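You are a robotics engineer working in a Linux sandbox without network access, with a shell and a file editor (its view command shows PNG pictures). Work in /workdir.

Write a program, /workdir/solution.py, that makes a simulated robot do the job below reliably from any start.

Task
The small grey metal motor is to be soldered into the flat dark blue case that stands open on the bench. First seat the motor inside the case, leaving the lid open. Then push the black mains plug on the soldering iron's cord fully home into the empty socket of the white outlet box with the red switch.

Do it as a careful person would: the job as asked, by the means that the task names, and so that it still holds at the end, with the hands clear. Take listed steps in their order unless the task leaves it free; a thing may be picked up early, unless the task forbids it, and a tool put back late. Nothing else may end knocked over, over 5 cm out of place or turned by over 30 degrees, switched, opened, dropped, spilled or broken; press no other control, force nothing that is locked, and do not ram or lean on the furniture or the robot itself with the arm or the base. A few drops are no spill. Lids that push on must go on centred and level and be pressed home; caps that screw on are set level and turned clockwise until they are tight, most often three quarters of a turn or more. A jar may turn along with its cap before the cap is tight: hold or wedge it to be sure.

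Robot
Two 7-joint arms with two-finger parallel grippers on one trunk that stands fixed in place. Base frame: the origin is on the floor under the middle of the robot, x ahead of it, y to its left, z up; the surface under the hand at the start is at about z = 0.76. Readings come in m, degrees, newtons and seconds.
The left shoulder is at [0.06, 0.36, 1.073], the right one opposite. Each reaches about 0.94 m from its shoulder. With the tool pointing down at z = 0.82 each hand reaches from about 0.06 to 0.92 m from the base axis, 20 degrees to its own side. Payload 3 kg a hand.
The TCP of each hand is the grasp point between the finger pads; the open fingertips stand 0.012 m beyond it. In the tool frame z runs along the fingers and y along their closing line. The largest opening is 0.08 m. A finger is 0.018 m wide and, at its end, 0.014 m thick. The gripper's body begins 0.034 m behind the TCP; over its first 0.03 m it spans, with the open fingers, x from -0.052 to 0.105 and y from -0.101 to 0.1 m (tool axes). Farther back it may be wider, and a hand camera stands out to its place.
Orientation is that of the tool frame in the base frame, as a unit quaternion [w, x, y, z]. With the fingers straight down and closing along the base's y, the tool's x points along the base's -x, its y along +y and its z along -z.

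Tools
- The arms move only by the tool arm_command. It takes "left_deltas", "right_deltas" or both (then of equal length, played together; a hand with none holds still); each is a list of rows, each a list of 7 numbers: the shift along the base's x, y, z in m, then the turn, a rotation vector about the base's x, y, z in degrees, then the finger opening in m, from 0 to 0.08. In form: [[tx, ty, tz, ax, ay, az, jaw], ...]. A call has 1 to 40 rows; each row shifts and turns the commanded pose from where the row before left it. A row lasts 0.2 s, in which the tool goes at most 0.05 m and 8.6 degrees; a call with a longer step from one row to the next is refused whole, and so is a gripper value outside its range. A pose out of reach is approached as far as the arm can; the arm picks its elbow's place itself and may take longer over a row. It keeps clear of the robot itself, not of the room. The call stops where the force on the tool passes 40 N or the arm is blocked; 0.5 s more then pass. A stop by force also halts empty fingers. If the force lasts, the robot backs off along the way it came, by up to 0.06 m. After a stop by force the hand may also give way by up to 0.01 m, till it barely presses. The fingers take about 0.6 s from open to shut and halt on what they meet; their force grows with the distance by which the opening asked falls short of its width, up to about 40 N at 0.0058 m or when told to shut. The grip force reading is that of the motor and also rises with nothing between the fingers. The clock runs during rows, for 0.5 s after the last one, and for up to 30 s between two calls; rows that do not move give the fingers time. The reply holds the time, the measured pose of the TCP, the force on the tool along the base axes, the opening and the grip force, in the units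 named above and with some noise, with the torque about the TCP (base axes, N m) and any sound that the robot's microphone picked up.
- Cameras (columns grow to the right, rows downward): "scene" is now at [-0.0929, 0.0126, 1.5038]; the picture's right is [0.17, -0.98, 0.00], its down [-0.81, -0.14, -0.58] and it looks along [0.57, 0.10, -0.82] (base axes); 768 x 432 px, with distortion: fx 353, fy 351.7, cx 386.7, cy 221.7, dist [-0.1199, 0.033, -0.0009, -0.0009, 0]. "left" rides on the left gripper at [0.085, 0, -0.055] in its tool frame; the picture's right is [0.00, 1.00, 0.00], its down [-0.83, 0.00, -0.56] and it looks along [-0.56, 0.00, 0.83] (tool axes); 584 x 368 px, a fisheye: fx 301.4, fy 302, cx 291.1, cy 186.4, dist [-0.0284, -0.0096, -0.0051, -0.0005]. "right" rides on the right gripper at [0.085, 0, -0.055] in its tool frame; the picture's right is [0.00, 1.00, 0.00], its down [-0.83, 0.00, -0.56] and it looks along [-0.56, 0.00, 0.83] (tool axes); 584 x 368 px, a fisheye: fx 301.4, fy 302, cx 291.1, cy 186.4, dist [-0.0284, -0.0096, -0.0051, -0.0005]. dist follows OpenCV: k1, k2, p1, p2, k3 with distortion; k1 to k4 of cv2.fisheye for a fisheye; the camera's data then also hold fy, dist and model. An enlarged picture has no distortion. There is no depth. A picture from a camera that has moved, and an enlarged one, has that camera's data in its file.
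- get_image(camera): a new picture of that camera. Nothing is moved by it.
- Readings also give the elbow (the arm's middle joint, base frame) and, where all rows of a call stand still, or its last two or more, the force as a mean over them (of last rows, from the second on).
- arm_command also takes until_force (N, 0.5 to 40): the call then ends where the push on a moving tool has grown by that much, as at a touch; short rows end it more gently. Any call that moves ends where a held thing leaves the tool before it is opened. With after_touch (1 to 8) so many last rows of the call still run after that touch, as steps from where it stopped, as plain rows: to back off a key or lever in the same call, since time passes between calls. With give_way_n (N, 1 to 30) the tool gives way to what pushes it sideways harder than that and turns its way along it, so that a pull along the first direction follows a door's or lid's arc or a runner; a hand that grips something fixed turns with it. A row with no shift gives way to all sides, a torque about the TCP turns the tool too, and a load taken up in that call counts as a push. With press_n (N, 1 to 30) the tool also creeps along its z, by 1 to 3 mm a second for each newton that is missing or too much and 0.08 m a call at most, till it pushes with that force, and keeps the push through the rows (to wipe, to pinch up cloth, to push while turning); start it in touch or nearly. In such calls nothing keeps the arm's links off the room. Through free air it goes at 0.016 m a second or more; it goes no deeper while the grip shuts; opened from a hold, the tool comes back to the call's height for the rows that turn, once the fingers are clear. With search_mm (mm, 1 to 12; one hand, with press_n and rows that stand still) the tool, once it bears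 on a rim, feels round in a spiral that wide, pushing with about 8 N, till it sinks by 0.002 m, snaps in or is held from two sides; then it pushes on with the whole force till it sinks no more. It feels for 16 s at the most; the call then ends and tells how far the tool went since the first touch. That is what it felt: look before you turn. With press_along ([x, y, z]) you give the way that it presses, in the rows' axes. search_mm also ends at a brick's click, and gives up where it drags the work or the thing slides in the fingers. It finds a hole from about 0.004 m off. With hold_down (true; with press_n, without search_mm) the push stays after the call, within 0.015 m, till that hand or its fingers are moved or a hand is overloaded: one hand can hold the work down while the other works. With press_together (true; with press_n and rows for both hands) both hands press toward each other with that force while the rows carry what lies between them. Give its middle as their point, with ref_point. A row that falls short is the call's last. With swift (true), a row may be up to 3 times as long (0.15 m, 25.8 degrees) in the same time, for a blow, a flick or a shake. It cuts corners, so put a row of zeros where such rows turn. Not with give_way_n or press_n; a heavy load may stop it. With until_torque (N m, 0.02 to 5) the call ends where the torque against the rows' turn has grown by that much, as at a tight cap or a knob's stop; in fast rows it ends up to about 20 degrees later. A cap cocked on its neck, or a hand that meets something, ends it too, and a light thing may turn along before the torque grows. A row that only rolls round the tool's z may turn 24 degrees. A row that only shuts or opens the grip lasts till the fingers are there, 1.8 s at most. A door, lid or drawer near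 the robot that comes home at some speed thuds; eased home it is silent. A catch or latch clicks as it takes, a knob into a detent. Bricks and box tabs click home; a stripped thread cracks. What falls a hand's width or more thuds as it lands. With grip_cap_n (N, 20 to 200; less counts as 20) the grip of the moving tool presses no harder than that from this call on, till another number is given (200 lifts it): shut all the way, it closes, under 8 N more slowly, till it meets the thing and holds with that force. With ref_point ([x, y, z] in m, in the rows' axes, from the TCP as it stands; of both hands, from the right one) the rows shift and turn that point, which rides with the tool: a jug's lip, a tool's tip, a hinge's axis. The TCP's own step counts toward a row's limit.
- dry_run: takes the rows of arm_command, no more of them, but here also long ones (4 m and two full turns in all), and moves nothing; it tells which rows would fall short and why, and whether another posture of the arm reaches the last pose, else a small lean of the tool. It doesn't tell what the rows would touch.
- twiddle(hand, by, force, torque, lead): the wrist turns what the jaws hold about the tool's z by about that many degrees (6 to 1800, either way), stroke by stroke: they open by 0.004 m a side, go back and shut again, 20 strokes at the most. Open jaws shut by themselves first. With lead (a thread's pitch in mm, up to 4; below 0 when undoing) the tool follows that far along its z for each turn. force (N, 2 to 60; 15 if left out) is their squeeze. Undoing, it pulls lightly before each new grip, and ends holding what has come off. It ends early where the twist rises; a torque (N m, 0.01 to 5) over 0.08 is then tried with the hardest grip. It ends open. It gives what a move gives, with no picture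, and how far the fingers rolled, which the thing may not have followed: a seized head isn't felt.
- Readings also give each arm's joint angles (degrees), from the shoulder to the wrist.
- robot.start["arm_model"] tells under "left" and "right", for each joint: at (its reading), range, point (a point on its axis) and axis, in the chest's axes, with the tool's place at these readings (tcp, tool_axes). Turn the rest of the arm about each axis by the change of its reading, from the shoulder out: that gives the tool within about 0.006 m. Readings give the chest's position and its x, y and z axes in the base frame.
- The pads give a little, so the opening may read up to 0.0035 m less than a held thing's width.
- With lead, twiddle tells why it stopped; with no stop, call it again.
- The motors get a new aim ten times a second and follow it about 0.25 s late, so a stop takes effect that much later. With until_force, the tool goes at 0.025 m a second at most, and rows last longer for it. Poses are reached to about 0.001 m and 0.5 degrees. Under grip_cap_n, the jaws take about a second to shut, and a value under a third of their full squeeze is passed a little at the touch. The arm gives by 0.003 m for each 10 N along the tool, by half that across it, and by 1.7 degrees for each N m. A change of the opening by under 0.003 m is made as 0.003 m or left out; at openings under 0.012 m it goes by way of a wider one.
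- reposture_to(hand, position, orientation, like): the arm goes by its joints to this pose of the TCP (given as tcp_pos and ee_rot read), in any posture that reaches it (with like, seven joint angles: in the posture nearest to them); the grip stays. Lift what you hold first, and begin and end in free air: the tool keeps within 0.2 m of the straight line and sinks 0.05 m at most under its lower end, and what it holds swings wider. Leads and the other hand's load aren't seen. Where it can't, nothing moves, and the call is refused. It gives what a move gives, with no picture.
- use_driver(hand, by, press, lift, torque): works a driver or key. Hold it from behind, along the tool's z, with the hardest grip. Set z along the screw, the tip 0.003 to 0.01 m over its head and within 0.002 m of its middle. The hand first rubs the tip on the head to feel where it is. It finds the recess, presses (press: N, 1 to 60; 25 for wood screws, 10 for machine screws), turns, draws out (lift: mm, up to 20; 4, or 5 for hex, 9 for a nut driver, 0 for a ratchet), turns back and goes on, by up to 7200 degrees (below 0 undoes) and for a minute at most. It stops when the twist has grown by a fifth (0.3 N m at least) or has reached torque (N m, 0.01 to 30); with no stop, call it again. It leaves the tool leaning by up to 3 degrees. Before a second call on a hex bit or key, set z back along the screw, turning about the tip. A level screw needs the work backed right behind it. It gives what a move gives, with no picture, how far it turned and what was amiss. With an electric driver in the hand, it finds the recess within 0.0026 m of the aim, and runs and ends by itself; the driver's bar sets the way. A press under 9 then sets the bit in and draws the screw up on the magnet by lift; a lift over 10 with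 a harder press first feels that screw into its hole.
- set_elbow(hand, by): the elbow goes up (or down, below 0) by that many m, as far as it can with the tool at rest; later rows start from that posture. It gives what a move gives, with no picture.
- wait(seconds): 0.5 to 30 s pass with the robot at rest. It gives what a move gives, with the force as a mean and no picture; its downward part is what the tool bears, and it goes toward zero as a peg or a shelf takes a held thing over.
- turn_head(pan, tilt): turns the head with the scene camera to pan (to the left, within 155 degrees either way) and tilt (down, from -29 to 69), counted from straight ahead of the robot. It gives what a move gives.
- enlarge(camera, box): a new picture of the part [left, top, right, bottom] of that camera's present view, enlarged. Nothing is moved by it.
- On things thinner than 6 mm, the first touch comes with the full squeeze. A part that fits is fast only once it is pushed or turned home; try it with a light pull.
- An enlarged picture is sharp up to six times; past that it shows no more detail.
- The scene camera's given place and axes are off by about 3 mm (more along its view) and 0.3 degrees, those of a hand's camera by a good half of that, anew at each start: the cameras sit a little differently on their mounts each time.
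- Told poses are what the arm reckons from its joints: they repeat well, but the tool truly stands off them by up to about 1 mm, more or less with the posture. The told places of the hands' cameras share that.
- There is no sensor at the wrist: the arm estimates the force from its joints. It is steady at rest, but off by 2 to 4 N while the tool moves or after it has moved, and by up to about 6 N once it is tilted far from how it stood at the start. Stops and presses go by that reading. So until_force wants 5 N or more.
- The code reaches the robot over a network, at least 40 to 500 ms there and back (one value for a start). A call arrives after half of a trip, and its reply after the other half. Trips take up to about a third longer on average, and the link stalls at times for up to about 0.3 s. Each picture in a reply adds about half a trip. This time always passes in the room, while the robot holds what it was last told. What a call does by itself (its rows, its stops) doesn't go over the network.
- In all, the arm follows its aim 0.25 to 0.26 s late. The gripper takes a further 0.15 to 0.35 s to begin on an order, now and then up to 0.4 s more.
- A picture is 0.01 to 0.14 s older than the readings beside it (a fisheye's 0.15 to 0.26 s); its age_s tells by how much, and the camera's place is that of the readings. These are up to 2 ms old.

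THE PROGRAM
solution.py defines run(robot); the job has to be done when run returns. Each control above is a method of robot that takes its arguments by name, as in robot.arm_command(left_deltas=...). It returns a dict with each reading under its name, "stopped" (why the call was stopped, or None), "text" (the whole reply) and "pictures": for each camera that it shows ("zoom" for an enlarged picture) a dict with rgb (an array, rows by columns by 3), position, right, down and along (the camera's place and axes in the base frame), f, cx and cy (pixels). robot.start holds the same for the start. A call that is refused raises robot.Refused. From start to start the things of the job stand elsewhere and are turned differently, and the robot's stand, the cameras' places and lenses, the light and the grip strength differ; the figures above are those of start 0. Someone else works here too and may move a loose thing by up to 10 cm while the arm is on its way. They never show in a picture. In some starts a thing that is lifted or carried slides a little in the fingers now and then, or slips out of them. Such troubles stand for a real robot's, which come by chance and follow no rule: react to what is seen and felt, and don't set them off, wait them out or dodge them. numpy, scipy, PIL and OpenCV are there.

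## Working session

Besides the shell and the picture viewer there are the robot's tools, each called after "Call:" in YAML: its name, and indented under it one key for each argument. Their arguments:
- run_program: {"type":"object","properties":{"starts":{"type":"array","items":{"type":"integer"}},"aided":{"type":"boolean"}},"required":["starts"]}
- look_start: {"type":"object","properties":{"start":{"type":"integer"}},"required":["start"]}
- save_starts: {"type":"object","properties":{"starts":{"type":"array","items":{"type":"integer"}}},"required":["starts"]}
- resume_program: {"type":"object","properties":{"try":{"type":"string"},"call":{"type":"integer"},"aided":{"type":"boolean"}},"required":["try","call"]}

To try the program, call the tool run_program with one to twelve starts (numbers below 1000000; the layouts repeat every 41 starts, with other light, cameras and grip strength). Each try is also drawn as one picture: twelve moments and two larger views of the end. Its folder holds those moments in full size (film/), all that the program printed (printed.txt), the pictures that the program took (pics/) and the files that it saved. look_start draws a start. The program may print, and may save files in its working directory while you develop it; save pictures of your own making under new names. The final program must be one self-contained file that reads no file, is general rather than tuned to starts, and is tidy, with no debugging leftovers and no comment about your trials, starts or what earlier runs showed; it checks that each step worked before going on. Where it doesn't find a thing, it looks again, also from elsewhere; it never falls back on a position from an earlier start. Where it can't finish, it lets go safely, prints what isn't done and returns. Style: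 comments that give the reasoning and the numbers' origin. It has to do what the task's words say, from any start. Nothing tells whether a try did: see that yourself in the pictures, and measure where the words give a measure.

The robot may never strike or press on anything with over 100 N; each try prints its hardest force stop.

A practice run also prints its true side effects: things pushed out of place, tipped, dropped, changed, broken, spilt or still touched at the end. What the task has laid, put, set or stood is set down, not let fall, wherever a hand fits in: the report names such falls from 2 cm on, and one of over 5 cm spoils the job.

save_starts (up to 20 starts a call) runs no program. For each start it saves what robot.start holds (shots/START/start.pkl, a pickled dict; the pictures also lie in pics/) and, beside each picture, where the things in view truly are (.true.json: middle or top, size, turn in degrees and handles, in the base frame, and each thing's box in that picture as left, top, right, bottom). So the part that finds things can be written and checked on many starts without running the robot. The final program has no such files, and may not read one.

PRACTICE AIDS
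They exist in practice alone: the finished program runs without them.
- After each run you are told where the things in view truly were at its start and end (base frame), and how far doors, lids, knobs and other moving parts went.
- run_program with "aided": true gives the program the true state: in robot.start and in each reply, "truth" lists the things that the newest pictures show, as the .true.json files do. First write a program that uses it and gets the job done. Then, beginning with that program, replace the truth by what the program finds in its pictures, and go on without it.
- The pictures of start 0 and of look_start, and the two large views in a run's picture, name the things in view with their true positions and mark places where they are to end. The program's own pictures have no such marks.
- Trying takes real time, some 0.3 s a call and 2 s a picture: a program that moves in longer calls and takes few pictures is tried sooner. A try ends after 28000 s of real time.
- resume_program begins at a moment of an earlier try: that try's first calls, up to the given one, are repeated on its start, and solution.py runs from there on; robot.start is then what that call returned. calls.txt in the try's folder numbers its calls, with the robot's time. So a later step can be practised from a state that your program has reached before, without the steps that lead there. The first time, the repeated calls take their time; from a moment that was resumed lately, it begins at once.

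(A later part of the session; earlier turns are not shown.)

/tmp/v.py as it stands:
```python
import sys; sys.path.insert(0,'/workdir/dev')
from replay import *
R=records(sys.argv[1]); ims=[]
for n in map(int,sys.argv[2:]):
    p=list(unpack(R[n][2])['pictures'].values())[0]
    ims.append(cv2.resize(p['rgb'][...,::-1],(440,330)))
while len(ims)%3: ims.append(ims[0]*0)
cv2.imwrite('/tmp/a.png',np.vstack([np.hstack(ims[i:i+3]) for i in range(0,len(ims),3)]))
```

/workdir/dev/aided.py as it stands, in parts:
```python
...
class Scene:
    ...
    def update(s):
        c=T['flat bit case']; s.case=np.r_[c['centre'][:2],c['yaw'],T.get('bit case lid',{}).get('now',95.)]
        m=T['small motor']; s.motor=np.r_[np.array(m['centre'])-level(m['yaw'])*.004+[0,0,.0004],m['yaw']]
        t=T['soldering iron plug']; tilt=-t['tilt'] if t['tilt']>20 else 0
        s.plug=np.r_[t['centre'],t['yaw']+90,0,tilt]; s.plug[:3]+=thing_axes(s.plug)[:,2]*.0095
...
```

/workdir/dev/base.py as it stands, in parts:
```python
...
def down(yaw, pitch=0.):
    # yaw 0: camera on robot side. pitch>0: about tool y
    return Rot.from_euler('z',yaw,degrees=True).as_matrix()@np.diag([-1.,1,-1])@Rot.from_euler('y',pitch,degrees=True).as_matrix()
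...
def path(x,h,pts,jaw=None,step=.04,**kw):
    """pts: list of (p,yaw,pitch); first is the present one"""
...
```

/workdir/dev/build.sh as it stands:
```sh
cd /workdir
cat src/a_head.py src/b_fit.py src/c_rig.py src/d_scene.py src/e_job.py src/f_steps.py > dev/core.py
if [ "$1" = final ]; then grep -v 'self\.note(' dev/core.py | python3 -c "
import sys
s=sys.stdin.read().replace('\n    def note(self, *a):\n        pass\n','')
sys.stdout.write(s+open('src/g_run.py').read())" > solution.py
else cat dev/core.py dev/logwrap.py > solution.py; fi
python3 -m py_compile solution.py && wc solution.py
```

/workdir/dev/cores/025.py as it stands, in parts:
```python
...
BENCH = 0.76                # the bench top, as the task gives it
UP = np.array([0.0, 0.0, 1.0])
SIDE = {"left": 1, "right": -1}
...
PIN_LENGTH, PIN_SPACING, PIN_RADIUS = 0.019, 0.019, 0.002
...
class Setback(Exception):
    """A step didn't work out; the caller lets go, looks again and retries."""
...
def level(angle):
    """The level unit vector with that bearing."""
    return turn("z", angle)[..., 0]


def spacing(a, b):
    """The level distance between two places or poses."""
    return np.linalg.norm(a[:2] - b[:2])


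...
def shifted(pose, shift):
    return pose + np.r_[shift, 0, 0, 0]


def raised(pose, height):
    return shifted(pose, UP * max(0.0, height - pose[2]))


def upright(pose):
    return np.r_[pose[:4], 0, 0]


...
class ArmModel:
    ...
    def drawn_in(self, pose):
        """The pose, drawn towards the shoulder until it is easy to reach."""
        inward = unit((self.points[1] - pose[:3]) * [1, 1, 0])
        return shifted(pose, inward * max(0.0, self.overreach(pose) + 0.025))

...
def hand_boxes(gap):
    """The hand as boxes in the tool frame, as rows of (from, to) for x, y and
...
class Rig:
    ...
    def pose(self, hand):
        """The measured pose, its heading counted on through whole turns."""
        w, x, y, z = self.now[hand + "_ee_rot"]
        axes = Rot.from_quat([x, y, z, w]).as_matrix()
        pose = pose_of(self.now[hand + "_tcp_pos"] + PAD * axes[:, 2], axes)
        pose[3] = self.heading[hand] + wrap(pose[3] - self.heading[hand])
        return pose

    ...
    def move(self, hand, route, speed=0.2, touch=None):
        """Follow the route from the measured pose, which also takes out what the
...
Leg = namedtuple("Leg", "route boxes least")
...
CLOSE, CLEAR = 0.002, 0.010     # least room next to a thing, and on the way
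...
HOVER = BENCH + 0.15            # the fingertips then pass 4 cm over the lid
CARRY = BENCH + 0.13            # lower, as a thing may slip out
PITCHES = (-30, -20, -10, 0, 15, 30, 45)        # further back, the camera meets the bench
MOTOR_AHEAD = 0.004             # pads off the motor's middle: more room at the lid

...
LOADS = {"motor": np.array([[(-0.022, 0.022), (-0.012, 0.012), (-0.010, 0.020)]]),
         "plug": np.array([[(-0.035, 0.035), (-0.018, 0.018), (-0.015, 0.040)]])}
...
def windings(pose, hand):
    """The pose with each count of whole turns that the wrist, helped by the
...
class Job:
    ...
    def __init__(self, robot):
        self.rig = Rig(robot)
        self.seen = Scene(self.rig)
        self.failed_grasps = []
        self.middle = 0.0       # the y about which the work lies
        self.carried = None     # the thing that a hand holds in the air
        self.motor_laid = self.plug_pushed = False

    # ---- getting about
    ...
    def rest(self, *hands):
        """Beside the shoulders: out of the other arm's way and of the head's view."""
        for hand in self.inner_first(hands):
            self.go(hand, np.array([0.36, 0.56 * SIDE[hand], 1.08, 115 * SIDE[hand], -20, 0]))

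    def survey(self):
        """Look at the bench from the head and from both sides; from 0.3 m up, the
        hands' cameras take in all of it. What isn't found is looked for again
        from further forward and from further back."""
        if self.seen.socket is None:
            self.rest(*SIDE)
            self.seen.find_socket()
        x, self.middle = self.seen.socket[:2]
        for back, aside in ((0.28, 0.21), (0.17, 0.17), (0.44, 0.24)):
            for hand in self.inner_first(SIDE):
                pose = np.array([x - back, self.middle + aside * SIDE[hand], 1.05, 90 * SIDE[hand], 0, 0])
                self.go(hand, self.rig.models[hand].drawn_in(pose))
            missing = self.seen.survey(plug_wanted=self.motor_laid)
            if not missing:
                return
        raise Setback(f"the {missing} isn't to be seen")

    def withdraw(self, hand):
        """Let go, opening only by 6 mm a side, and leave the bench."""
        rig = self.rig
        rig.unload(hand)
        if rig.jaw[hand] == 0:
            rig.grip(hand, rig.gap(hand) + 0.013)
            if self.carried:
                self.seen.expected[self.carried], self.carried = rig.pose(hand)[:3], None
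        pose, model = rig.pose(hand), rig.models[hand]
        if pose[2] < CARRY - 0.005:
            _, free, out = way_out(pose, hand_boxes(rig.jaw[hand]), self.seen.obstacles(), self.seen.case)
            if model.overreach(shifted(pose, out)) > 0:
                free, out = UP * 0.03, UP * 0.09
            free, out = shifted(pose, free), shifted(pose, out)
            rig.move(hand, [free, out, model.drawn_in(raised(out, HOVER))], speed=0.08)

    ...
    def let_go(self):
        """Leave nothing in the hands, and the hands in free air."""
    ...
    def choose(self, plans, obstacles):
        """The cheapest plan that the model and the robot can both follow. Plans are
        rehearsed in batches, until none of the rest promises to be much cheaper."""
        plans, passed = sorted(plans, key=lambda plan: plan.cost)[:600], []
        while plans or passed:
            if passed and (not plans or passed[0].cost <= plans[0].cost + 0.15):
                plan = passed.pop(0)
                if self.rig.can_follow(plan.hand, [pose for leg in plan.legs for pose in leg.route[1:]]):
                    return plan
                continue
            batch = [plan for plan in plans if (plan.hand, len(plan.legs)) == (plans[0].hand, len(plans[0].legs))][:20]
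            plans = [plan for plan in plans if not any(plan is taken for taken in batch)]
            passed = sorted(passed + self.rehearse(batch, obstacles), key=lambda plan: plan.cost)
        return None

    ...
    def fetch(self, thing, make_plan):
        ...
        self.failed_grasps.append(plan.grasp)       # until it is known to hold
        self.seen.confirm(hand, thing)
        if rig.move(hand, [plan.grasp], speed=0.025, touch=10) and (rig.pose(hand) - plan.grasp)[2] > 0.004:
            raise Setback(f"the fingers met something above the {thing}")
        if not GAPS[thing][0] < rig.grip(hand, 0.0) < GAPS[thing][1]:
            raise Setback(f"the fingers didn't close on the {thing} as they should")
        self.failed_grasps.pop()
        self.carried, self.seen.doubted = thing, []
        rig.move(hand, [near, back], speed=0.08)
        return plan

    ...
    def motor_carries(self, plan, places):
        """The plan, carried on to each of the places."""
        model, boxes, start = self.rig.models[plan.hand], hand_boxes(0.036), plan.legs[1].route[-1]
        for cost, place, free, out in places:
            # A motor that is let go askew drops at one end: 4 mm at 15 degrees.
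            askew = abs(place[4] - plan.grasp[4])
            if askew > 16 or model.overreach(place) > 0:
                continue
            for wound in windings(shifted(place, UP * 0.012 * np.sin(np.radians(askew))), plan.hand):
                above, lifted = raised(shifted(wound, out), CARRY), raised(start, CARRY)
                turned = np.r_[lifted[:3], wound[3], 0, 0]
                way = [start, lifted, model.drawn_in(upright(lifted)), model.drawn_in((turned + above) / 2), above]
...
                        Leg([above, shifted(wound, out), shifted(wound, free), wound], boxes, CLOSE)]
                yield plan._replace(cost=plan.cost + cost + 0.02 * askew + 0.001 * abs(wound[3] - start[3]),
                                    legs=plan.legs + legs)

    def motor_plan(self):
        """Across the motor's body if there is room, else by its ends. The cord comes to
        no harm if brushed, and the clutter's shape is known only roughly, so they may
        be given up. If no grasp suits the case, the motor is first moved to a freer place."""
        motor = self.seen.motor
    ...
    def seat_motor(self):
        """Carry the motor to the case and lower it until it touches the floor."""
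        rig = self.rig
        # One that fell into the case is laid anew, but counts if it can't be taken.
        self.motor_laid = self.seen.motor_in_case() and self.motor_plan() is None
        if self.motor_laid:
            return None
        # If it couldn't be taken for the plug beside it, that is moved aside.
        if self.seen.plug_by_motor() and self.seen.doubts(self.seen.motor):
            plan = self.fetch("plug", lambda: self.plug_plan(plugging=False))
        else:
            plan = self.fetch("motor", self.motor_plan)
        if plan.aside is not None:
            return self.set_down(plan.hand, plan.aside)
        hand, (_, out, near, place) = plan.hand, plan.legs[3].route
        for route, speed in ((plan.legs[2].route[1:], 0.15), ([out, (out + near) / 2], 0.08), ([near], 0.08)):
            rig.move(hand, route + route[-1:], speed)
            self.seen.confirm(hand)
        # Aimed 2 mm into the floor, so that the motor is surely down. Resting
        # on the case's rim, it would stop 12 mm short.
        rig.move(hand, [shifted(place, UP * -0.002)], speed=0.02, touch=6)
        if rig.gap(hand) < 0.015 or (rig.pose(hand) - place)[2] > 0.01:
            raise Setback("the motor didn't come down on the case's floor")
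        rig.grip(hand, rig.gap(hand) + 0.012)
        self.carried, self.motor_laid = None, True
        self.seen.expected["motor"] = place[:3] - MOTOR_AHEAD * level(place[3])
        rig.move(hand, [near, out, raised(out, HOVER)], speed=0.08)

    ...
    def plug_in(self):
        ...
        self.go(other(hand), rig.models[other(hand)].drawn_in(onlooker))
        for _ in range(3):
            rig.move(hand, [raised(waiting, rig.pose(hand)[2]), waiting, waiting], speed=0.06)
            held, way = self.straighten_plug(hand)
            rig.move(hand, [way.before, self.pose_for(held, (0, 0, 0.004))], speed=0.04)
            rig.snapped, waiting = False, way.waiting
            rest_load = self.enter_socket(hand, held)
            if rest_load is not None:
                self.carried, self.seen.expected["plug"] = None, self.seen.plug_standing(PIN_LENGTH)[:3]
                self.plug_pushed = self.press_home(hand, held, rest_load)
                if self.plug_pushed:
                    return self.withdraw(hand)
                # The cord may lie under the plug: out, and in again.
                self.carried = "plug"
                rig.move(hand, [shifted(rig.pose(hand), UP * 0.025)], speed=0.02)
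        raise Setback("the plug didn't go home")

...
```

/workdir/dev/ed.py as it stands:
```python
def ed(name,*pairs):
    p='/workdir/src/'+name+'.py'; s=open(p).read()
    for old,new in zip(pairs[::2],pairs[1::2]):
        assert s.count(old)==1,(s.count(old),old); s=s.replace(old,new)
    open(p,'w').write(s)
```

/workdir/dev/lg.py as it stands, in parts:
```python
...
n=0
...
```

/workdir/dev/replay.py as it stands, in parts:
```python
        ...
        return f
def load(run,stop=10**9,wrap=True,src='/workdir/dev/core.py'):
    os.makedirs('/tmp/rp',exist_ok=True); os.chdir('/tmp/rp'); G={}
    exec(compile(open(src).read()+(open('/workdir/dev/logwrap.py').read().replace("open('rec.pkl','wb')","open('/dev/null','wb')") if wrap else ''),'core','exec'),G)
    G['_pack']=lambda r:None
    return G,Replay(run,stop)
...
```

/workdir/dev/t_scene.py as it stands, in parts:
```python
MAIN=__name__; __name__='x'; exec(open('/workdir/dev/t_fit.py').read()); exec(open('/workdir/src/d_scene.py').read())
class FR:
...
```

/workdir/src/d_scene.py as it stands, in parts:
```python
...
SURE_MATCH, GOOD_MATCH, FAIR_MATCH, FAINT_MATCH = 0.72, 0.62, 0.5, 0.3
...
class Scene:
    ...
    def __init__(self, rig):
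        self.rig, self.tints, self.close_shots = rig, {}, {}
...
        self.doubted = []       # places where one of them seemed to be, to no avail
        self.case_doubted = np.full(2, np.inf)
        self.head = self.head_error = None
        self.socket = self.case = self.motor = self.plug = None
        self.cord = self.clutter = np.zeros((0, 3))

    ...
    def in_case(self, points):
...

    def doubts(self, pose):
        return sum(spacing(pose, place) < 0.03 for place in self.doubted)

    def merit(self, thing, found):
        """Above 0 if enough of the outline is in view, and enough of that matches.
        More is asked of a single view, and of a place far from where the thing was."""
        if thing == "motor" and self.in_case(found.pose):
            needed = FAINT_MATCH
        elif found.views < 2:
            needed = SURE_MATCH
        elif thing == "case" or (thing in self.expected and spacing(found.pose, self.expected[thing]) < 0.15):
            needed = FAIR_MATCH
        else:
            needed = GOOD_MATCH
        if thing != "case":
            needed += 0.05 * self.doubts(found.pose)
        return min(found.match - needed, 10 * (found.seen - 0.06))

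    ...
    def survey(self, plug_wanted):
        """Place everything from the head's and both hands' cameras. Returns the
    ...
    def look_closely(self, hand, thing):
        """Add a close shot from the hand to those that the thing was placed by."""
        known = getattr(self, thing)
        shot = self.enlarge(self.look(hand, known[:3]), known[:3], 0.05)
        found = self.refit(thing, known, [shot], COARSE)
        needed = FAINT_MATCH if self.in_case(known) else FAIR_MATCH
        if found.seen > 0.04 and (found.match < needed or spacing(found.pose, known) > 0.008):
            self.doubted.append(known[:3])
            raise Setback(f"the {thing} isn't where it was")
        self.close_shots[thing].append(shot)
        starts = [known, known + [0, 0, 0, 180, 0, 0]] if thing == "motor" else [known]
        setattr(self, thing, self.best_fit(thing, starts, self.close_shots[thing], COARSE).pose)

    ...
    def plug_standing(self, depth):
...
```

Call:
run_program:
  starts: [21,56,69,15]
  aided: true

```text
start 21: the program ran to its end; ended at 345 s after 271 calls; force stops 0; side effects: none; picture: runs/025_start21/film.png
truly, at the start (base frame, m): small motor middle [0.698, 0.089, 0.771], turned 115.0 degrees; flat bit case middle [0.694, -0.017, 0.768], turned -146.0 degrees; soldering iron plug middle [0.654, 0.091, 0.781], turned -17.0 degrees; socket middle [0.885, 0.04, 0.79], turned -90.0 degrees; blue bottle cap middle [0.75, -0.295, 0.871], turned -90.0 degrees; soldering iron cord middle [0.595, 0.283, 0.764]; large screwdriver middle [0.71, 0.335, 0.771], turned -15.0 degrees; white solvent dish middle [0.59, -0.29, 0.777], turned -90.0 degrees; alcohol bottle middle [0.75, -0.295, 0.818], turned -90.0 degrees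; steel parts dish middle [0.67, -0.18, 0.77], turned -90.0 degrees; nipper handle middle [0.715, 0.34, 0.778], turned to 29.8 degrees (shut 0.0, open 30.0); small screwdriver middle [0.733, 0.292, 0.767], turned -18.0 degrees; wire nippers middle [0.708, 0.387, 0.767], turned 5.0 degrees; spliced stiff wire middle [0.772, -0.194, 0.763], turned -82.0 degrees; bit case lid middle [0.73, 0.008, 0.816], turned to 95.0 degrees (shut 0.0, open 95.0); test lamp middle [0.84, -0.145, 0.784], turned -85.0 degrees
truly, at the end (base frame, m): small motor middle [0.691, -0.023, 0.775], turned -146.0 degrees; flat bit case middle [0.694, -0.017, 0.768], turned -146.0 degrees; soldering iron plug middle [0.885, 0.04, 0.804], turned -90.0 degrees; socket middle [0.885, 0.04, 0.79], turned -90.0 degrees; blue bottle cap middle [0.75, -0.295, 0.871], turned -90.0 degrees; soldering iron cord middle [0.619, 0.266, 0.767]; steel parts dish middle [0.67, -0.18, 0.77], turned -90.0 degrees; large screwdriver middle [0.71, 0.335, 0.771], turned -15.0 degrees; white solvent dish middle [0.59, -0.29, 0.777], turned -90.0 degrees; nipper handle middle [0.715, 0.34, 0.778], turned to 29.8 degrees (shut 0.0, open 30.0); alcohol bottle middle [0.75, -0.295, 0.818], turned -90.0 degrees; small screwdriver middle [0.733, 0.292, 0.767], turned -18.0 degrees; bit case lid middle [0.73, 0.008, 0.816], turned to 95.0 degrees (shut 0.0, open 95.0); spliced stiff wire middle [0.772, -0.194, 0.763], turned -82.0 degrees; wire nippers middle [0.708, 0.387, 0.767], turned 5.0 degrees; red test probe middle [0.77, 0.368, 0.77], turned -137.0 degrees
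truly, parts that move: nipper handle turns from 0 (shut) to 30 (open) degrees: 29.8 at the start, 29.8 to 29.8 on the way, 29.8 at the end; bit case lid turns from 0 (shut) to 95 (open) degrees: 95 at the start, 95 to 95 on the way, 95 at the end; tweezer leaf turns from 0 (shut) to 3 (open) degrees: 3.2 at the start, 3.2 to 3.2 on the way, 3.2 at the end; iron temperature wheel turns from -125 (shut) to 125 (open) degrees: 25 at the start, 25 to 25 on the way, 25 at the end; bench outlet switch turns from -12 (shut) to 12 (open) degrees: -12 at the start, -12 to -12 on the way, -12 at the end; stand solder reel turns from -720 (shut) to 720 (open) degrees: 0 at the start, 0 to 0 on the way, 0 at the end; cells drawer slides from 0 (shut) to 105 (open) mm: 0 at the start, 0 to 0 on the way, 0 at the end; salvage drawer slides from 0 (shut) to 105 (open) mm: 0 at the start, 0 to 0 on the way, 0 at the end
Setback: stopped in row 4 (left hand): the held thing left the tool; the commanded pose is now the measured one
Setback: stopped in row 6 (left hand): the held thing left the tool; the commanded pose is now the measured one
Setback: found no way to take the motor
Setback: stopped in row 5 (right hand): the held thing left the tool; the commanded pose is now the measured one
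pushed 0.804 True; Done.

start 56: the program ran to its end; ended at 287 s after 208 calls; force stops 0; side effects: none; picture: runs/025_start56/film.png
truly, at the start (base frame, m): small motor middle [0.348, 0.189, 0.77], turned -104.0 degrees; flat bit case middle [0.645, -0.104, 0.768], turned -119.0 degrees; soldering iron plug middle [0.718, 0.007, 0.781], turned 126.0 degrees; socket middle [0.885, -0.06, 0.79], turned -90.0 degrees; blue bottle cap middle [0.75, -0.395, 0.871], turned -90.0 degrees; large screwdriver middle [0.71, 0.235, 0.771], turned -15.0 degrees; nipper handle middle [0.715, 0.24, 0.778], turned to 29.8 degrees (shut 0.0, open 30.0); white solvent dish middle [0.59, -0.39, 0.777], turned -90.0 degrees; steel parts dish middle [0.67, -0.28, 0.77], turned -90.0 degrees; soldering iron cord middle [0.613, 0.194, 0.764]; wire nippers middle [0.708, 0.287, 0.767], turned 5.0 degrees; small screwdriver middle [0.733, 0.192, 0.767], turned -18.0 degrees; alcohol bottle middle [0.75, -0.395, 0.818], turned -90.0 degrees; red test probe middle [0.77, 0.268, 0.77], turned -137.0 degrees; bit case lid middle [0.666, -0.066, 0.816], turned to 95.0 degrees (shut 0.0, open 95.0); black test probe middle [0.759, 0.339, 0.766], turned 10.0 degrees
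truly, at the end (base frame, m): small motor middle [0.636, -0.107, 0.775], turned -119.0 degrees; flat bit case middle [0.645, -0.104, 0.768], turned -119.0 degrees; soldering iron plug middle [0.885, -0.06, 0.804], turned -90.0 degrees; socket middle [0.885, -0.06, 0.79], turned -90.0 degrees; blue bottle cap middle [0.75, -0.395, 0.871], turned -90.0 degrees; soldering iron cord middle [0.644, 0.169, 0.77]; steel parts dish middle [0.67, -0.28, 0.77], turned -90.0 degrees; large screwdriver middle [0.71, 0.235, 0.771], turned -15.0 degrees; white solvent dish middle [0.59, -0.39, 0.777], turned -90.0 degrees; nipper handle middle [0.715, 0.24, 0.778], turned to 29.8 degrees (shut 0.0, open 30.0); alcohol bottle middle [0.75, -0.395, 0.818], turned -90.0 degrees; small screwdriver middle [0.733, 0.192, 0.767], turned -18.0 degrees; bit case lid middle [0.666, -0.066, 0.816], turned to 95.0 degrees (shut 0.0, open 95.0); spliced stiff wire middle [0.772, -0.294, 0.763], turned -82.0 degrees; wire nippers middle [0.708, 0.287, 0.767], turned 5.0 degrees; red test probe middle [0.77, 0.268, 0.77], turned -138.0 degrees
truly, parts that move: nipper handle turns from 0 (shut) to 30 (open) degrees: 29.8 at the start, 29.8 to 29.8 on the way, 29.8 at the end; bit case lid turns from 0 (shut) to 95 (open) degrees: 95 at the start, 95 to 95 on the way, 95 at the end; iron temperature wheel turns from -125 (shut) to 125 (open) degrees: 25 at the start, 25 to 25 on the way, 25 at the end; bench outlet switch turns from -12 (shut) to 12 (open) degrees: -12 at the start, -12 to -12 on the way, -12 at the end; tweezer leaf turns from 0 (shut) to 3 (open) degrees: 3.2 at the start, 3.2 to 3.2 on the way, 3.2 at the end; stand solder reel turns from -720 (shut) to 720 (open) degrees: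 0 at the start, 0 to 0 on the way, 0 at the end; parts box lid turns from 0 (shut) to 110 (open) degrees: 91 at the start, 91 to 91 on the way, 91 at the end
pushed 0.804 True; Done.

start 69: the program ran to its end; ended at 493 s after 505 calls; force stops 0; side effects: nippers was pushed out of place; big screwdriver was pushed out of place; small motor was dropped, not set down; small motor does not stay where it was left; picture: runs/025_start69/film.png
truly, at the start (base frame, m): small motor middle [0.363, 0.173, 0.77], turned 79.0 degrees; flat bit case middle [0.542, -0.175, 0.768], turned -160.0 degrees; soldering iron plug middle [0.619, 0.047, 0.781], turned -164.0 degrees; socket middle [0.885, -0.06, 0.79], turned -90.0 degrees; bit case lid middle [0.583, -0.16, 0.816], turned to 95.0 degrees (shut 0.0, open 95.0); soldering iron cord middle [0.583, 0.201, 0.764]; large screwdriver middle [0.71, 0.235, 0.771], turned -15.0 degrees; blue bottle cap middle [0.75, -0.395, 0.871], turned -90.0 degrees; steel parts dish middle [0.67, -0.28, 0.77], turned -90.0 degrees; nipper handle middle [0.715, 0.24, 0.778], turned to 29.8 degrees (shut 0.0, open 30.0); small screwdriver middle [0.733, 0.192, 0.767], turned -18.0 degrees; white solvent dish middle [0.59, -0.39, 0.777], turned -90.0 degrees; wire nippers middle [0.708, 0.287, 0.767], turned 5.0 degrees; alcohol bottle middle [0.75, -0.395, 0.818], turned -90.0 degrees; spliced stiff wire middle [0.772, -0.294, 0.763], turned -82.0 degrees; red test probe middle [0.77, 0.268, 0.77], turned -137.0 degrees
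truly, at the end (base frame, m): flat bit case middle [0.542, -0.175, 0.768], turned -160.0 degrees; soldering iron plug middle [0.619, 0.047, 0.781], turned -164.0 degrees; socket middle [0.885, -0.06, 0.79], turned -90.0 degrees; bit case lid middle [0.583, -0.16, 0.816], turned to 95.0 degrees (shut 0.0, open 95.0); soldering iron cord middle [0.583, 0.201, 0.764]; white solvent dish middle [0.59, -0.39, 0.777], turned -90.0 degrees; large screwdriver middle [0.7, 0.26, 0.771], turned -44.0 degrees; steel parts dish middle [0.67, -0.28, 0.77], turned -90.0 degrees; blue bottle cap middle [0.75, -0.395, 0.871], turned -90.0 degrees; nipper handle middle [0.674, 0.253, 0.769], turned to 29.8 degrees (shut 0.0, open 30.0); small screwdriver middle [0.73, 0.189, 0.767], turned -27.0 degrees; alcohol bottle middle [0.75, -0.395, 0.818], turned -90.0 degrees; wire nippers middle [0.713, 0.282, 0.772], turned -58.0 degrees; spliced stiff wire middle [0.772, -0.294, 0.763], turned -82.0 degrees; black meter lead middle [0.673, 0.431, 0.763]
truly, parts that move: bit case lid turns from 0 (shut) to 95 (open) degrees: 95 at the start, 95 to 95 on the way, 95 at the end; nipper handle turns from 0 (shut) to 30 (open) degrees: 29.8 at the start, 29.8 to 29.8 on the way, 29.8 at the end; iron temperature wheel turns from -125 (shut) to 125 (open) degrees: 25 at the start, 25 to 25 on the way, 25 at the end; bench outlet switch turns from -12 (shut) to 12 (open) degrees: -12 at the start, -12 to -12 on the way, -12 at the end; tweezer leaf turns from 0 (shut) to 3 (open) degrees: 3.2 at the start, 3.2 to 3.2 on the way, 3.2 at the end; parts box lid turns from 0 (shut) to 110 (open) degrees: 91 at the start, 91 to 91 on the way, 91 at the end
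Setback: stopped in row 10 (left hand): the held thing left the tool; the commanded pose is now the measured one
Setback: the fingers didn't close on the motor as they should
Setback: the fingers didn't close on the motor as they should
Setback: the fingers didn't close on the motor as they should
Setback: the fingers didn't close on the motor as they should
Setback: the fingers didn't close on the motor as they should
Setback: the motor isn't where it was
Setback: the fingers didn't close on the motor as they should
Setback: the motor isn't where it was
Setback: the motor isn't where it was
Not done, as last seen: the motor isn't seated in the case; the plug isn't home in the socket

start 15: the program ran to its end; ended at 261 s after 208 calls; force stops 0; side effects: none; picture: runs/025_start15/film.png
truly, at the start (base frame, m): small motor middle [0.348, 0.189, 0.77], turned -104.0 degrees; flat bit case middle [0.645, -0.104, 0.768], turned -119.0 degrees; soldering iron plug middle [0.718, 0.007, 0.781], turned 126.0 degrees; socket middle [0.885, -0.06, 0.79], turned -90.0 degrees; large screwdriver middle [0.71, 0.235, 0.771], turned -15.0 degrees; blue bottle cap middle [0.75, -0.395, 0.871], turned -90.0 degrees; soldering iron cord middle [0.613, 0.194, 0.764]; nipper handle middle [0.715, 0.24, 0.778], turned to 29.8 degrees (shut 0.0, open 30.0); wire nippers middle [0.708, 0.287, 0.767], turned 5.0 degrees; alcohol bottle middle [0.75, -0.395, 0.818], turned -90.0 degrees; white solvent dish middle [0.59, -0.39, 0.777], turned -90.0 degrees; small screwdriver middle [0.733, 0.192, 0.767], turned -18.0 degrees; steel parts dish middle [0.67, -0.28, 0.77], turned -90.0 degrees; black meter lead middle [0.673, 0.431, 0.763]; black test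 probe middle [0.759, 0.339, 0.766], turned 10.0 degrees; red test probe middle [0.77, 0.268, 0.77], turned -137.0 degrees
truly, at the end (base frame, m): small motor middle [0.643, -0.112, 0.775], turned -119.0 degrees; flat bit case middle [0.645, -0.104, 0.768], turned -119.0 degrees; soldering iron plug middle [0.885, -0.06, 0.804], turned -90.0 degrees; socket middle [0.885, -0.06, 0.79], turned -90.0 degrees; blue bottle cap middle [0.75, -0.395, 0.871], turned -90.0 degrees; soldering iron cord middle [0.645, 0.169, 0.771]; steel parts dish middle [0.67, -0.28, 0.77], turned -90.0 degrees; large screwdriver middle [0.71, 0.235, 0.771], turned -15.0 degrees; white solvent dish middle [0.59, -0.39, 0.777], turned -90.0 degrees; nipper handle middle [0.715, 0.24, 0.778], turned to 29.8 degrees (shut 0.0, open 30.0); alcohol bottle middle [0.75, -0.395, 0.818], turned -90.0 degrees; small screwdriver middle [0.733, 0.192, 0.767], turned -18.0 degrees; bit case lid middle [0.666, -0.066, 0.816], turned to 95.0 degrees (shut 0.0, open 95.0); wire nippers middle [0.708, 0.287, 0.767], turned 5.0 degrees; spliced stiff wire middle [0.772, -0.294, 0.763], turned -82.0 degrees; red test probe middle [0.77, 0.268, 0.77], turned -138.0 degrees
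truly, parts that move: nipper handle turns from 0 (shut) to 30 (open) degrees: 29.8 at the start, 29.8 to 29.8 on the way, 29.8 at the end; bit case lid turns from 0 (shut) to 95 (open) degrees: 95 at the start, 95 to 95 on the way, 95 at the end; iron temperature wheel turns from -125 (shut) to 125 (open) degrees: 25 at the start, 25 to 25 on the way, 25 at the end; bench outlet switch turns from -12 (shut) to 12 (open) degrees: -12 at the start, -12 to -12 on the way, -12 at the end; tweezer leaf turns from 0 (shut) to 3 (open) degrees: 3.2 at the start, 3.2 to 3.2 on the way, 3.2 at the end; stand solder reel turns from -720 (shut) to 720 (open) degrees: 0 at the start, 0 to 0 on the way, 0 at the end; parts box lid turns from 0 (shut) to 110 (open) degrees: 91 at the start, 91 to 91 on the way, 91 at the end
Setback: stopped in row 6 (right hand): the held thing left the tool; the commanded pose is now the measured one
pushed 0.804 True; Done.
```

```bash
cd /workdir && python3 dev/lg.py 025_start69 25 110 M | grep -v 'ended' | cut -c1-190 | head -60; grep "best_fit motor" runs/025_start69/log.txt | cut -c1-110 | sed -n 3,16p
```

```text
25 28.4 l [.3596 .5601 1.0802] [1.153e+02 -2.010e+01 -1.000e-01] [.2 -.6 1.5] .08 M([.363 .173 .77] 79.0 0) 95.0 
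27 31.9 r [.3589 -.5604 1.0795] [-1.146e+02 -2.020e+01 1.000e-01] [-.8 .7 -.4] .08 M([.363 .173 .77] 79.0 0) 95.0 
# choose left .50 .04 [258. -20.] [200. -20.] aside None .6s
29 39.9 l [.3578 .1648 .9098] [2.584e+02 -2.010e+01 2.000e-01] [1.2 2.4 .3] .08 M([.363 .173 .77] 79.0 0) 95.0 
# check motor match 1.00 seen .096 shift 7.1 known-err [-3.2 -.4 .4] yaw -.6 tilt -0/0
# best_fit motor at [.363 .168 .771] match .96 seen .308 n4 err [.6 -.8 .6] yaw -.8 tilt -0/0 .1s
# choose left .39 .04 [258. -20.] [200. -20.] aside None .6s
33 43.6 l [.3619 .1648 .8646] [258. -20. -.4] [-.2 -.1 -2.3] .04 M([.363 .173 .77] 79.0 0) 95.0 
34 45.2 l [.3615 .1643 .8043] [2.586e+02 -1.980e+01 2.000e-01] [.4 1. -.2] .04 M([.363 .173 .77] 79.0 0) 95.0 
# check motor match 1.00 seen .088 shift 3.4 known-err [.6 -.8 .6] yaw -.8 tilt -0/0
# check case match .00 seen .000 shift .0 known-err [-1.8 .3] yaw .2 lid 96.6/95.0
36 47.1 l [.3622 .1649 .7751] [2.581e+02 -1.980e+01 1.000e-01] [.6 .7 -1.6] .04 M([.363 .173 .77] 79.0 0) 95.0 
37 48.3 l [.3622 .1648 .7752] [2.581e+02 -1.980e+01 1.000e-01] [.6 .6 -1.3] .0198 M([.364 .172 .771] 78.0 0) 95.0 
38 5.1 l [.3619 .1643 .8647] [258.1 -2.3 0.] [1.3 2.2 -.9] .0195 M([.363 .172 .86] 78.0 5) 95.0 
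39 52.7 l [.4076 .0495 .8898] [2.202e+02 -6.300e+00 -1.000e-01] [-1.2 1.4 -.3] .0 M([.287 .03 .767] 61.0 90) 95.0 stopped in row 10 (left hand): the held 
!! 39 arm_command ['heard: thud' 'stopped in row 10 (left hand): the held thing left the tool; the commanded pose is now the measured one']
# seat_motor [] SETBACK stopped in row 10 (left hand): the held thing left the tool; the commanded pose is now the measured one
40 53.9 l [.4076 .0495 .8898] [2.202e+02 -6.300e+00 -1.000e-01] [-1.2 1.2 .8] .0 M([.288 .027 .741] -47.0 90) 95.0 
41 55.1 l [.4076 .0495 .8898] [2.202e+02 -6.300e+00 -1.000e-01] [-1.1 1.1 .8] .013 M([.289 .022 .741] 136.0 90) 95.0 
43 6.4 l [.6052 .1499 1.0506] [9.1 -.1 .1] [-.7 1.4 -.3] .0795 M([.293 -.002 .74] -133.0 90) 95.0 
45 63.8 r [.6058 -.2691 1.0493] [-89.9 .2 -0.] [.1 -.5 -1.3] .08 M([.295 -.017 .739] -37.0 90) 95.0 
# best_fit case at [.54 -.175 20.188] match .73 seen 1.842 n3 err [-2.3 .0] yaw .2 lid 96.8/95.0 1.8s
# best_fit plug at [.618 .047 .791] match .78 seen .488 n3 err [-1.2 .3 1.0] yaw .3 tilt -2,-3/3 1.5s
# best_fit motor at [.409 .049 .773] match .01 seen .182 n3 err [113.4 68.3 38.0] yaw 32.4 tilt 90/90 .4s
# best_fit motor at [.846 .207 .771] match .51 seen .200 n3 err [547.0 228.2 31.9] yaw -48.0 tilt 1/90 .4s
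# best_fit motor at [.712 .498 .772] match .59 seen .164 n3 err [419.6 518.4 32.9] yaw -178.3 tilt -8/90 .4s
# best_fit motor at [.708 .499 .772] match .48 seen .176 n3 err [416.0 518.6 32.6] yaw 168.6 tilt -3/90 .4s
# best_fit motor at [.783 .254 .772] match .34 seen .302 n3 err [49.3 272.2 32.6] yaw 148.2 tilt -8/90 .4s
# survey missing motor socket [.3 .7 .0] yaw .0 | M NONE | P [-1.2 .3 1.0] yaw .3 tilt -2,-3/3 | clutter 1948 cord 3593 7.2s
67 75.3 l [.7156 .1107 1.0498] [9.2 -.1 .1] [1.2 1.9 1.2] .0795 M([.296 -.019 .739] -167.0 90) 95.0 
69 77.4 r [.7154 -.2288 1.0501] [-89.8 -.3 0.] [1.4 -.4 -1.2] .08 M([.296 -.019 .739] -167.0 90) 95.0 
# best_fit case at [.54 -.174 20.56] match .80 seen 1.500 n3 err [-2.5 1.5] yaw .6 lid 95.9/95.0 1.8s
# best_fit plug at [.618 .047 .791] match .78 seen .492 n3 err [-.9 .9 .9] yaw .7 tilt -1,-3/3 1.5s
# best_fit motor at [.407 .051 .773] match .00 seen .284 n3 err [11.8 69.8 38.0] yaw 77.6 tilt 90/90 .4s
# best_fit motor at [.85 .204 .771] match .55 seen .312 n3 err [55.9 224.8 32.3] yaw -4.5 tilt 3/90 .4s
# best_fit motor at [.712 .499 .772] match .55 seen .196 n3 err [419.6 518.6 32.7] yaw -178.7 tilt -7/90 .4s
# best_fit motor at [.69 .495 .772] match .46 seen .206 n3 err [398.1 514.1 33.4] yaw 164.1 tilt 3/90 .4s
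# best_fit motor at [.743 .276 .77] match .45 seen .202 n3 err [443.4 295.8 31.1] yaw -28.9 tilt 2/90 .4s
# survey missing motor socket [.3 .7 .0] yaw .0 | M NONE | P [-.9 .9 .9] yaw .7 tilt -1,-3/3 | clutter 2181 cord 4526 7.1s
90 89.2 r [.4459 -.2991 1.05] [-9.3 .1 .1] [.5 .7 .2] .08 M([.296 -.019 .739] -167.0 90) 95.0 
92 91.8 l [.4443 .181 1.0501] [89.7 0. -.3] [0. 0. .1] .0795 M([.296 -.019 .739] -167.0 90) 95.0 
# best_fit case at [.539 -.176 20.018] match .70 seen 1.890 n3 err [-2.6 -.8] yaw .0 lid 97.1/95.0 1.8s
# best_fit plug at [.619 .047 .791] match .73 seen .432 n3 err [-.4 -.1 .7] yaw .2 tilt -0,-2/3 1.5s
# best_fit motor at [.404 .052 .773] match .01 seen .278 n3 err [107.6 71.3 38.0] yaw 123.8 tilt 90/90 .4s
# best_fit motor at [.845 .207 .771] match .72 seen .184 n3 err [552.5 224.1 31.5] yaw 136.3 tilt -1/90 .4s
# best_fit motor at [.784 .253 .772] match .48 seen .200 n3 err [49.5 268.9 32.1] yaw 116.6 tilt -7/90 .4s
# best_fit motor at [.713 .499 .772] match .56 seen .148 n3 err [421.3 519.1 32.6] yaw 18.0 tilt -6/90 .4s
# best_fit motor at [.71 .5 .772] match .51 seen .158 n3 err [418.2 518.6 32.3] yaw 167.9 tilt -4/90 .4s
# survey missing None socket [.3 .7 .0] yaw .0 | M [552.5 224.1 31.5] yaw 136.3 tilt -1/90 | P [-.4 -.1 .7] yaw .2 tilt -0,-2/3 | clutter 2144 cord 3383 7.2s
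# best_fit motor at [0.409, 0.049, 0.773] match 0.01 seen 0.182 n3 err [113.4, 68.3, 38.0] yaw 32.4 tilt 90/90
# best_fit motor at [0.846, 0.207, 0.771] match 0.51 seen 0.200 n3 err [547.0, 228.2, 31.9] yaw -48.0 tilt 1/9
# best_fit motor at [0.712, 0.498, 0.772] match 0.59 seen 0.164 n3 err [419.6, 518.4, 32.9] yaw -178.3 tilt -8
# best_fit motor at [0.708, 0.499, 0.772] match 0.48 seen 0.176 n3 err [416.0, 518.6, 32.6] yaw 168.6 tilt -3/
# best_fit motor at [0.783, 0.254, 0.772] match 0.34 seen 0.302 n3 err [490.3, 272.2, 32.6] yaw 148.2 tilt -8/
# best_fit motor at [0.407, 0.051, 0.773] match 0.00 seen 0.284 n3 err [110.8, 69.8, 38.0] yaw 77.6 tilt 90/90
# best_fit motor at [0.85, 0.204, 0.771] match 0.55 seen 0.312 n3 err [550.9, 224.8, 32.3] yaw -40.5 tilt 3/90
# best_fit motor at [0.712, 0.499, 0.772] match 0.55 seen 0.196 n3 err [419.6, 518.6, 32.7] yaw -178.7 tilt -7
# best_fit motor at [0.69, 0.495, 0.772] match 0.46 seen 0.206 n3 err [398.1, 514.1, 33.4] yaw 164.1 tilt 3/90
# best_fit motor at [0.743, 0.276, 0.77] match 0.45 seen 0.202 n3 err [443.4, 295.8, 31.1] yaw -28.9 tilt 2/90
# best_fit motor at [0.404, 0.052, 0.773] match 0.01 seen 0.278 n3 err [107.6, 71.3, 38.0] yaw 123.8 tilt 90/9
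# best_fit motor at [0.845, 0.207, 0.771] match 0.72 seen 0.184 n3 err [552.5, 224.1, 31.5] yaw 136.3 tilt -1/
# best_fit motor at [0.784, 0.253, 0.772] match 0.48 seen 0.200 n3 err [490.5, 268.9, 32.1] yaw 116.6 tilt -7/
# best_fit motor at [0.713, 0.499, 0.772] match 0.56 seen 0.148 n3 err [421.3, 519.1, 32.6] yaw 180.0 tilt -6/
```

```bash
cd /workdir && grep -E "get_image" runs/025_start69/calls.txt | awk '$1>40 && $1<100{printf "%s ",$1}'; python3 /tmp/v.py 025_start69 46 47 48 93 94 95; grep -o "M (\[[^]]*\]" runs/025_start69/log.txt | uniq | tail -8 | tr '\n' ' '; grep -o "M (\[[^]]*\]" runs/024_start69/log.txt | uniq | tail -12 | tr '\n' ' '
```

```text
46 47 48 70 71 72 93 94 95 M ([0.364, 0.172, 0.771] M ([0.363, 0.172, 0.86] M ([0.287, 0.03, 0.767] M ([0.288, 0.027, 0.741] M ([0.289, 0.022, 0.741] M ([0.293, -0.002, 0.74] M ([0.295, -0.017, 0.739] M ([0.296, -0.019, 0.739] M ([0.363, 0.173, 0.77] M ([0.271, 0.21, 0.771] M ([0.271, 0.21, 0.77] M ([0.234, 0.156, 0.771] 
```

View /tmp/a.png

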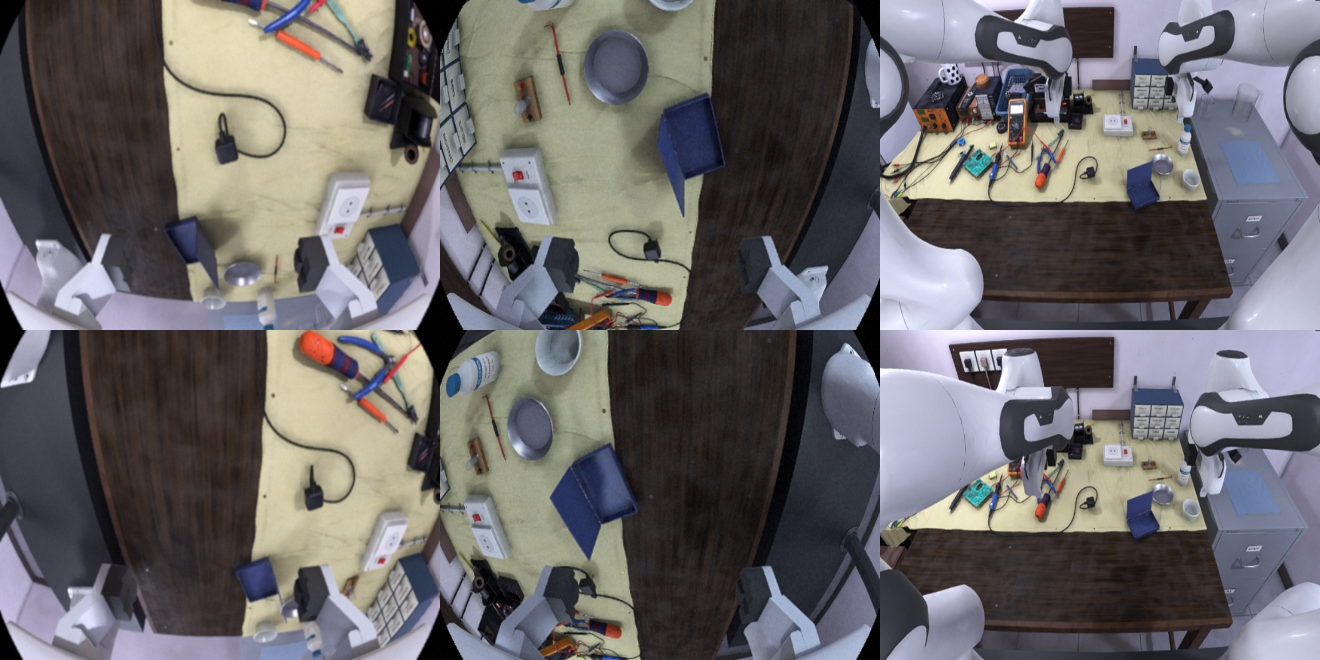

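```bash
cd /workdir && cat > /tmp/e.py <<'E'
import sys; sys.path.insert(0,'/workdir/dev')
from ed import ed
ed('d_scene',
'''        self.expected = {}      # where the motor and the plug were last seen, put or lost
''','''        self.expected = {}      # where the motor and the plug were last seen, put or lost
        self.left_hand_at = {}  # where they were last put or lost, which is surer
''',
'''    def doubts(self, pose):''','''    def released(self, thing, place):
        self.expected[thing] = self.left_hand_at[thing] = place[:3]

    def doubts(self, pose):''',
'''        More is asked of a single view, and of a place far from where the thing was."""
        if thing == "motor" and self.in_case(found.pose):
            needed = FAINT_MATCH
        elif found.views < 2:
            needed = SURE_MATCH
        elif thing == "case" or (thing in self.expected and spacing(found.pose, self.expected[thing]) < 0.15):
            needed = FAIR_MATCH
        else:
            needed = GOOD_MATCH
        if thing != "case":
''','''        More is asked of a single view, and the farther the place is from where the
        thing left the hand: a fall takes it 0.2 m at most."""
        needed = FAIR_MATCH if thing == "case" else GOOD_MATCH
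        if thing in self.released_at:
            needed = FAIR_MATCH + min(0.33, 0.7 * spacing(found.pose, self.released_at[thing]))
        if found.views < 2:
            needed = max(needed, SURE_MATCH)
        if thing == "motor" and self.in_case(found.pose):
            needed = FAINT_MATCH
        if thing != "case":
''',
'''            self.doubted.append(known[:3])
''','')
s=open('/workdir/src/d_scene.py').read().replace('self.left_hand_at = {}  #','self.released_at = {}   #').replace('left_hand_at','released_at'); open('/workdir/src/d_scene.py','w').write(s)
ed('e_job',
'''CARRY = BENCH + 0.13            # lower, as a thing may slip out
''','''CARRY = BENCH + 0.13            # lower, as a thing may slip out
SKIM = BENCH + 0.055            # for the motor, which would bounce far; over all but the lid
''')
ed('f_steps',
'''            if self.carried:
                self.seen.expected[self.carried], self.carried = rig.pose(hand)[:3], None
''','''            if self.carried:
                self.seen.released(self.carried, rig.pose(hand))
            self.carried = None
''',
'''        raise Setback(f"the {missing} isn't to be seen")''','''        self.seen.doubted = []
        raise Setback(f"the {missing} isn't to be seen")''',
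'[:600], []','[:1500], []',
'''        self.rest(*SIDE)
        for _ in range(5):
            plan = make_plan()
            if plan is None:
                self.seen.doubted.append(self.seen.expected[thing])
''','''        self.seen.doubted.append(getattr(self.seen, thing))     # until it is in the hand
        self.rest(*SIDE)
        for _ in range(5):
            plan = make_plan()
            if plan is None:
''',
'''        rig.move(hand, [near, back], speed=0.08)
        return plan''','''        rig.move(hand, plan.legs[1].route[-2:], speed=0.08)
        return plan''',
'''        """The plan, carried on to each of the places."""
        model, boxes, start = self.rig.models[plan.hand], hand_boxes(0.036), plan.legs[1].route[-1]
''','''        """The plan, carried on to each of the places: low over the bench, low at
        first, or over the lid all the way."""
        model, boxes, (there, down) = self.rig.models[plan.hand], hand_boxes(0.036), plan.legs
''',
'''            for wound in windings(shifted(place, UP * 0.012 * np.sin(np.radians(askew))), plan.hand):
                above, lifted = raised(shifted(wound, out), CARRY), raised(start, CARRY)
                turned = np.r_[lifted[:3], wound[3], 0, 0]
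                way = [start, lifted, model.drawn_in(upright(lifted)), model.drawn_in((turned + above) / 2), above]
                legs = [Leg(way, np.r_[boxes, LOADS["motor"]], CLEAR),
                        Leg([above, shifted(wound, out), shifted(wound, free), wound], boxes, CLOSE)]
                yield plan._replace(cost=plan.cost + cost + 0.02 * askew + 0.001 * abs(wound[3] - start[3]),
                                    legs=plan.legs + legs)
''','''            for wound in windings(shifted(place, UP * 0.012 * np.sin(np.radians(askew))), plan.hand):
                near, back = shifted(wound, free), shifted(wound, out)
                for extra, first, last in ((0, SKIM, SKIM), (0.15, SKIM, CARRY), (0.35, CARRY, CARRY)):
                    start, end = down.route[-2 if first == SKIM else -1], near if last == SKIM else back
                    lifted, above = raised(start, first), raised(end, last)
                    halfway = np.r_[(lifted + above)[:2] / 2, first, wound[3], above[4] / 2, 0]
                    way = [start, lifted, model.drawn_in(upright(lifted)), model.drawn_in(halfway), above]
                    legs = [there, down._replace(route=[*down.route[:-1], start]),
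                            Leg(way, np.r_[boxes, LOADS["motor"]], CLEAR),
                            Leg([above, end, near, wound, near, back], boxes, CLOSE)]
                    extra += 0.02 * askew + 0.001 * abs(wound[3] - start[3])
                    yield plan._replace(cost=plan.cost + cost + extra, legs=legs)
''',
'''        hand, (_, out, near, place) = plan.hand, plan.legs[3].route
        for route, speed in ((plan.legs[2].route[1:], 0.15), ([out, (out + near) / 2], 0.08), ([near], 0.08)):
''','''        hand, (_, end, near, place, _, back) = plan.hand, plan.legs[3].route
        for route, speed in ((plan.legs[2].route[1:], 0.15), ([end, near], 0.08)):
''',
'''        self.seen.expected["motor"] = place[:3] - MOTOR_AHEAD * level(place[3])
        rig.move(hand, [near, out, raised(out, HOVER)], speed=0.08)''','''        self.seen.released("motor", place)
        rig.move(hand, [near, back, raised(back, HOVER)], speed=0.08)''',
'''                self.carried, self.seen.expected["plug"] = None, self.seen.plug_standing(PIN_LENGTH)[:3]
''','''                self.carried = None
                self.seen.released("plug", self.seen.socket)
''')
E
python3 /tmp/e.py && bash dev/build.sh && awk 'length>120' src/*.py; cat > dev/t_motor.py <<'E'
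# the first motor plan of recorded tries, by the current sources
import sys; sys.path.insert(0,'/workdir/dev')
from replay import *
import time
for run in sys.argv[1:]:
    G,R=load(run,wrap=False,src=f'/workdir/dev/cores/{run[:3]}.py'); J0=G['Job'](R)
    try: J0.let_go(); J0.survey(); J0.rest('left','right')
    except End as e: print(run,e); continue
    N,_=load(run,1,wrap=False); J=N['Job'](R); J.rig.__dict__.update({k:v for k,v in J0.rig.__dict__.items() if k!='models'})
    J.seen.__dict__.update({k:v for k,v in J0.seen.__dict__.items() if k!='rig'}); J.rig.can_follow=lambda *a:True
    t=time.time(); p=J.motor_plan()
    print(run,p and (p.hand,round(float(p.cost),2),p.grasp[3:5].round(),np.array(p.legs[2].route)[:,2].round(2) if p.aside is None else 'aside'),f'{time.time()-t:.1f}s',flush=True)
E
ls runs | grep -E '^02[0-2]' | grep -vE '022_start2[17]|020_start1[45]' | OMP_NUM_THREADS=1 xargs -P2 -n3 python3 dev/t_motor.py
```

```text
 1753 11190 92586 solution.py
020_start13 ('left', 1.78, array([220., -20.]), array([0.8 , 0.82, 0.82, 0.82, 0.82])) 2.1s
020_start10 ('left', 2.39, array([ 98., -10.]), array([0.86, 0.89, 0.89, 0.89, 0.89])) 3.0s
020_start8 ('left', 1.58, array([175., -20.]), array([0.86, 0.89, 0.89, 0.89, 0.89])) 1.2s
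020_start11 ('right', 1.24, array([-107.,  -10.]), array([0.8 , 0.82, 0.82, 0.82, 0.82])) 2.9s
020_start9 ('left', 1.61, array([110., -10.]), array([0.86, 0.89, 0.89, 0.89, 0.89])) 2.3s
020_start12 ('left', 2.42, array([226., -20.]), array([0.86, 0.89, 0.89, 0.89, 0.89])) 3.4s
021_start0 ('right', 1.69, array([-129.,  -20.]), array([0.8 , 0.82, 0.82, 0.82, 0.82])) 3.1s
021_start16 ('right', 2.51, array([-22.,  45.]), array([0.86, 0.89, 0.89, 0.89, 0.89])) 3.0s
021_start14 ('right', 1.84, array([-155.,  -20.]), array([0.8 , 0.82, 0.82, 0.82, 0.82])) 2.5s
021_start17 ('right', 2.49, array([-146.,  -10.]), array([0.8 , 0.82, 0.82, 0.82, 0.89])) 4.7s
021_start15 ('left', 0.71, array([256., -20.]), array([0.8 , 0.82, 0.82, 0.82, 0.89])) 2.1s
021_start18 ('left', 1.88, array([ 73., -20.]), array([0.8 , 0.82, 0.82, 0.82, 0.82])) 1.9s
022_start19 ('right', 2.07, array([-209.,  -20.]), array([0.86, 0.89, 0.89, 0.89, 0.89])) 1.6s
022_start23 ('left', 3.01, array([153., -10.]), array([0.86, 0.89, 0.89, 0.89, 0.89])) 1.4s
022_start20 ('left', 1.99, array([217., -20.]), array([0.86, 0.89, 0.89, 0.89, 0.89])) 3.6s
022_start24 ('left', 1.49, array([-49., -10.]), array([0.86, 0.89, 0.89, 0.89, 0.89])) 2.3s
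022_start22 ('left', 1.69, array([ 79., -20.]), array([0.8 , 0.82, 0.82, 0.82, 0.89])) 1.6s
022_start25 ('right', 0.99, array([-245.,  -20.]), array([0.8 , 0.82, 0.82, 0.82, 0.89])) 2.6s
022_start26 ('left', 2.32, array([ 95., -20.]), array([0.86, 0.89, 0.89, 0.89, 0.89])) 3.2s
022_start28 ('left', 1.46, array([259., -20.]), array([0.8 , 0.82, 0.82, 0.82, 0.89])) 1.7s
022_start29 ('left', 1.46, array([-69., -20.]), array([0.8 , 0.82, 0.82, 0.82, 0.89])) 3.1s
```

```bash
cd /workdir && cp dev/core.py dev/cores/026.py
```

```text
(no output)
```

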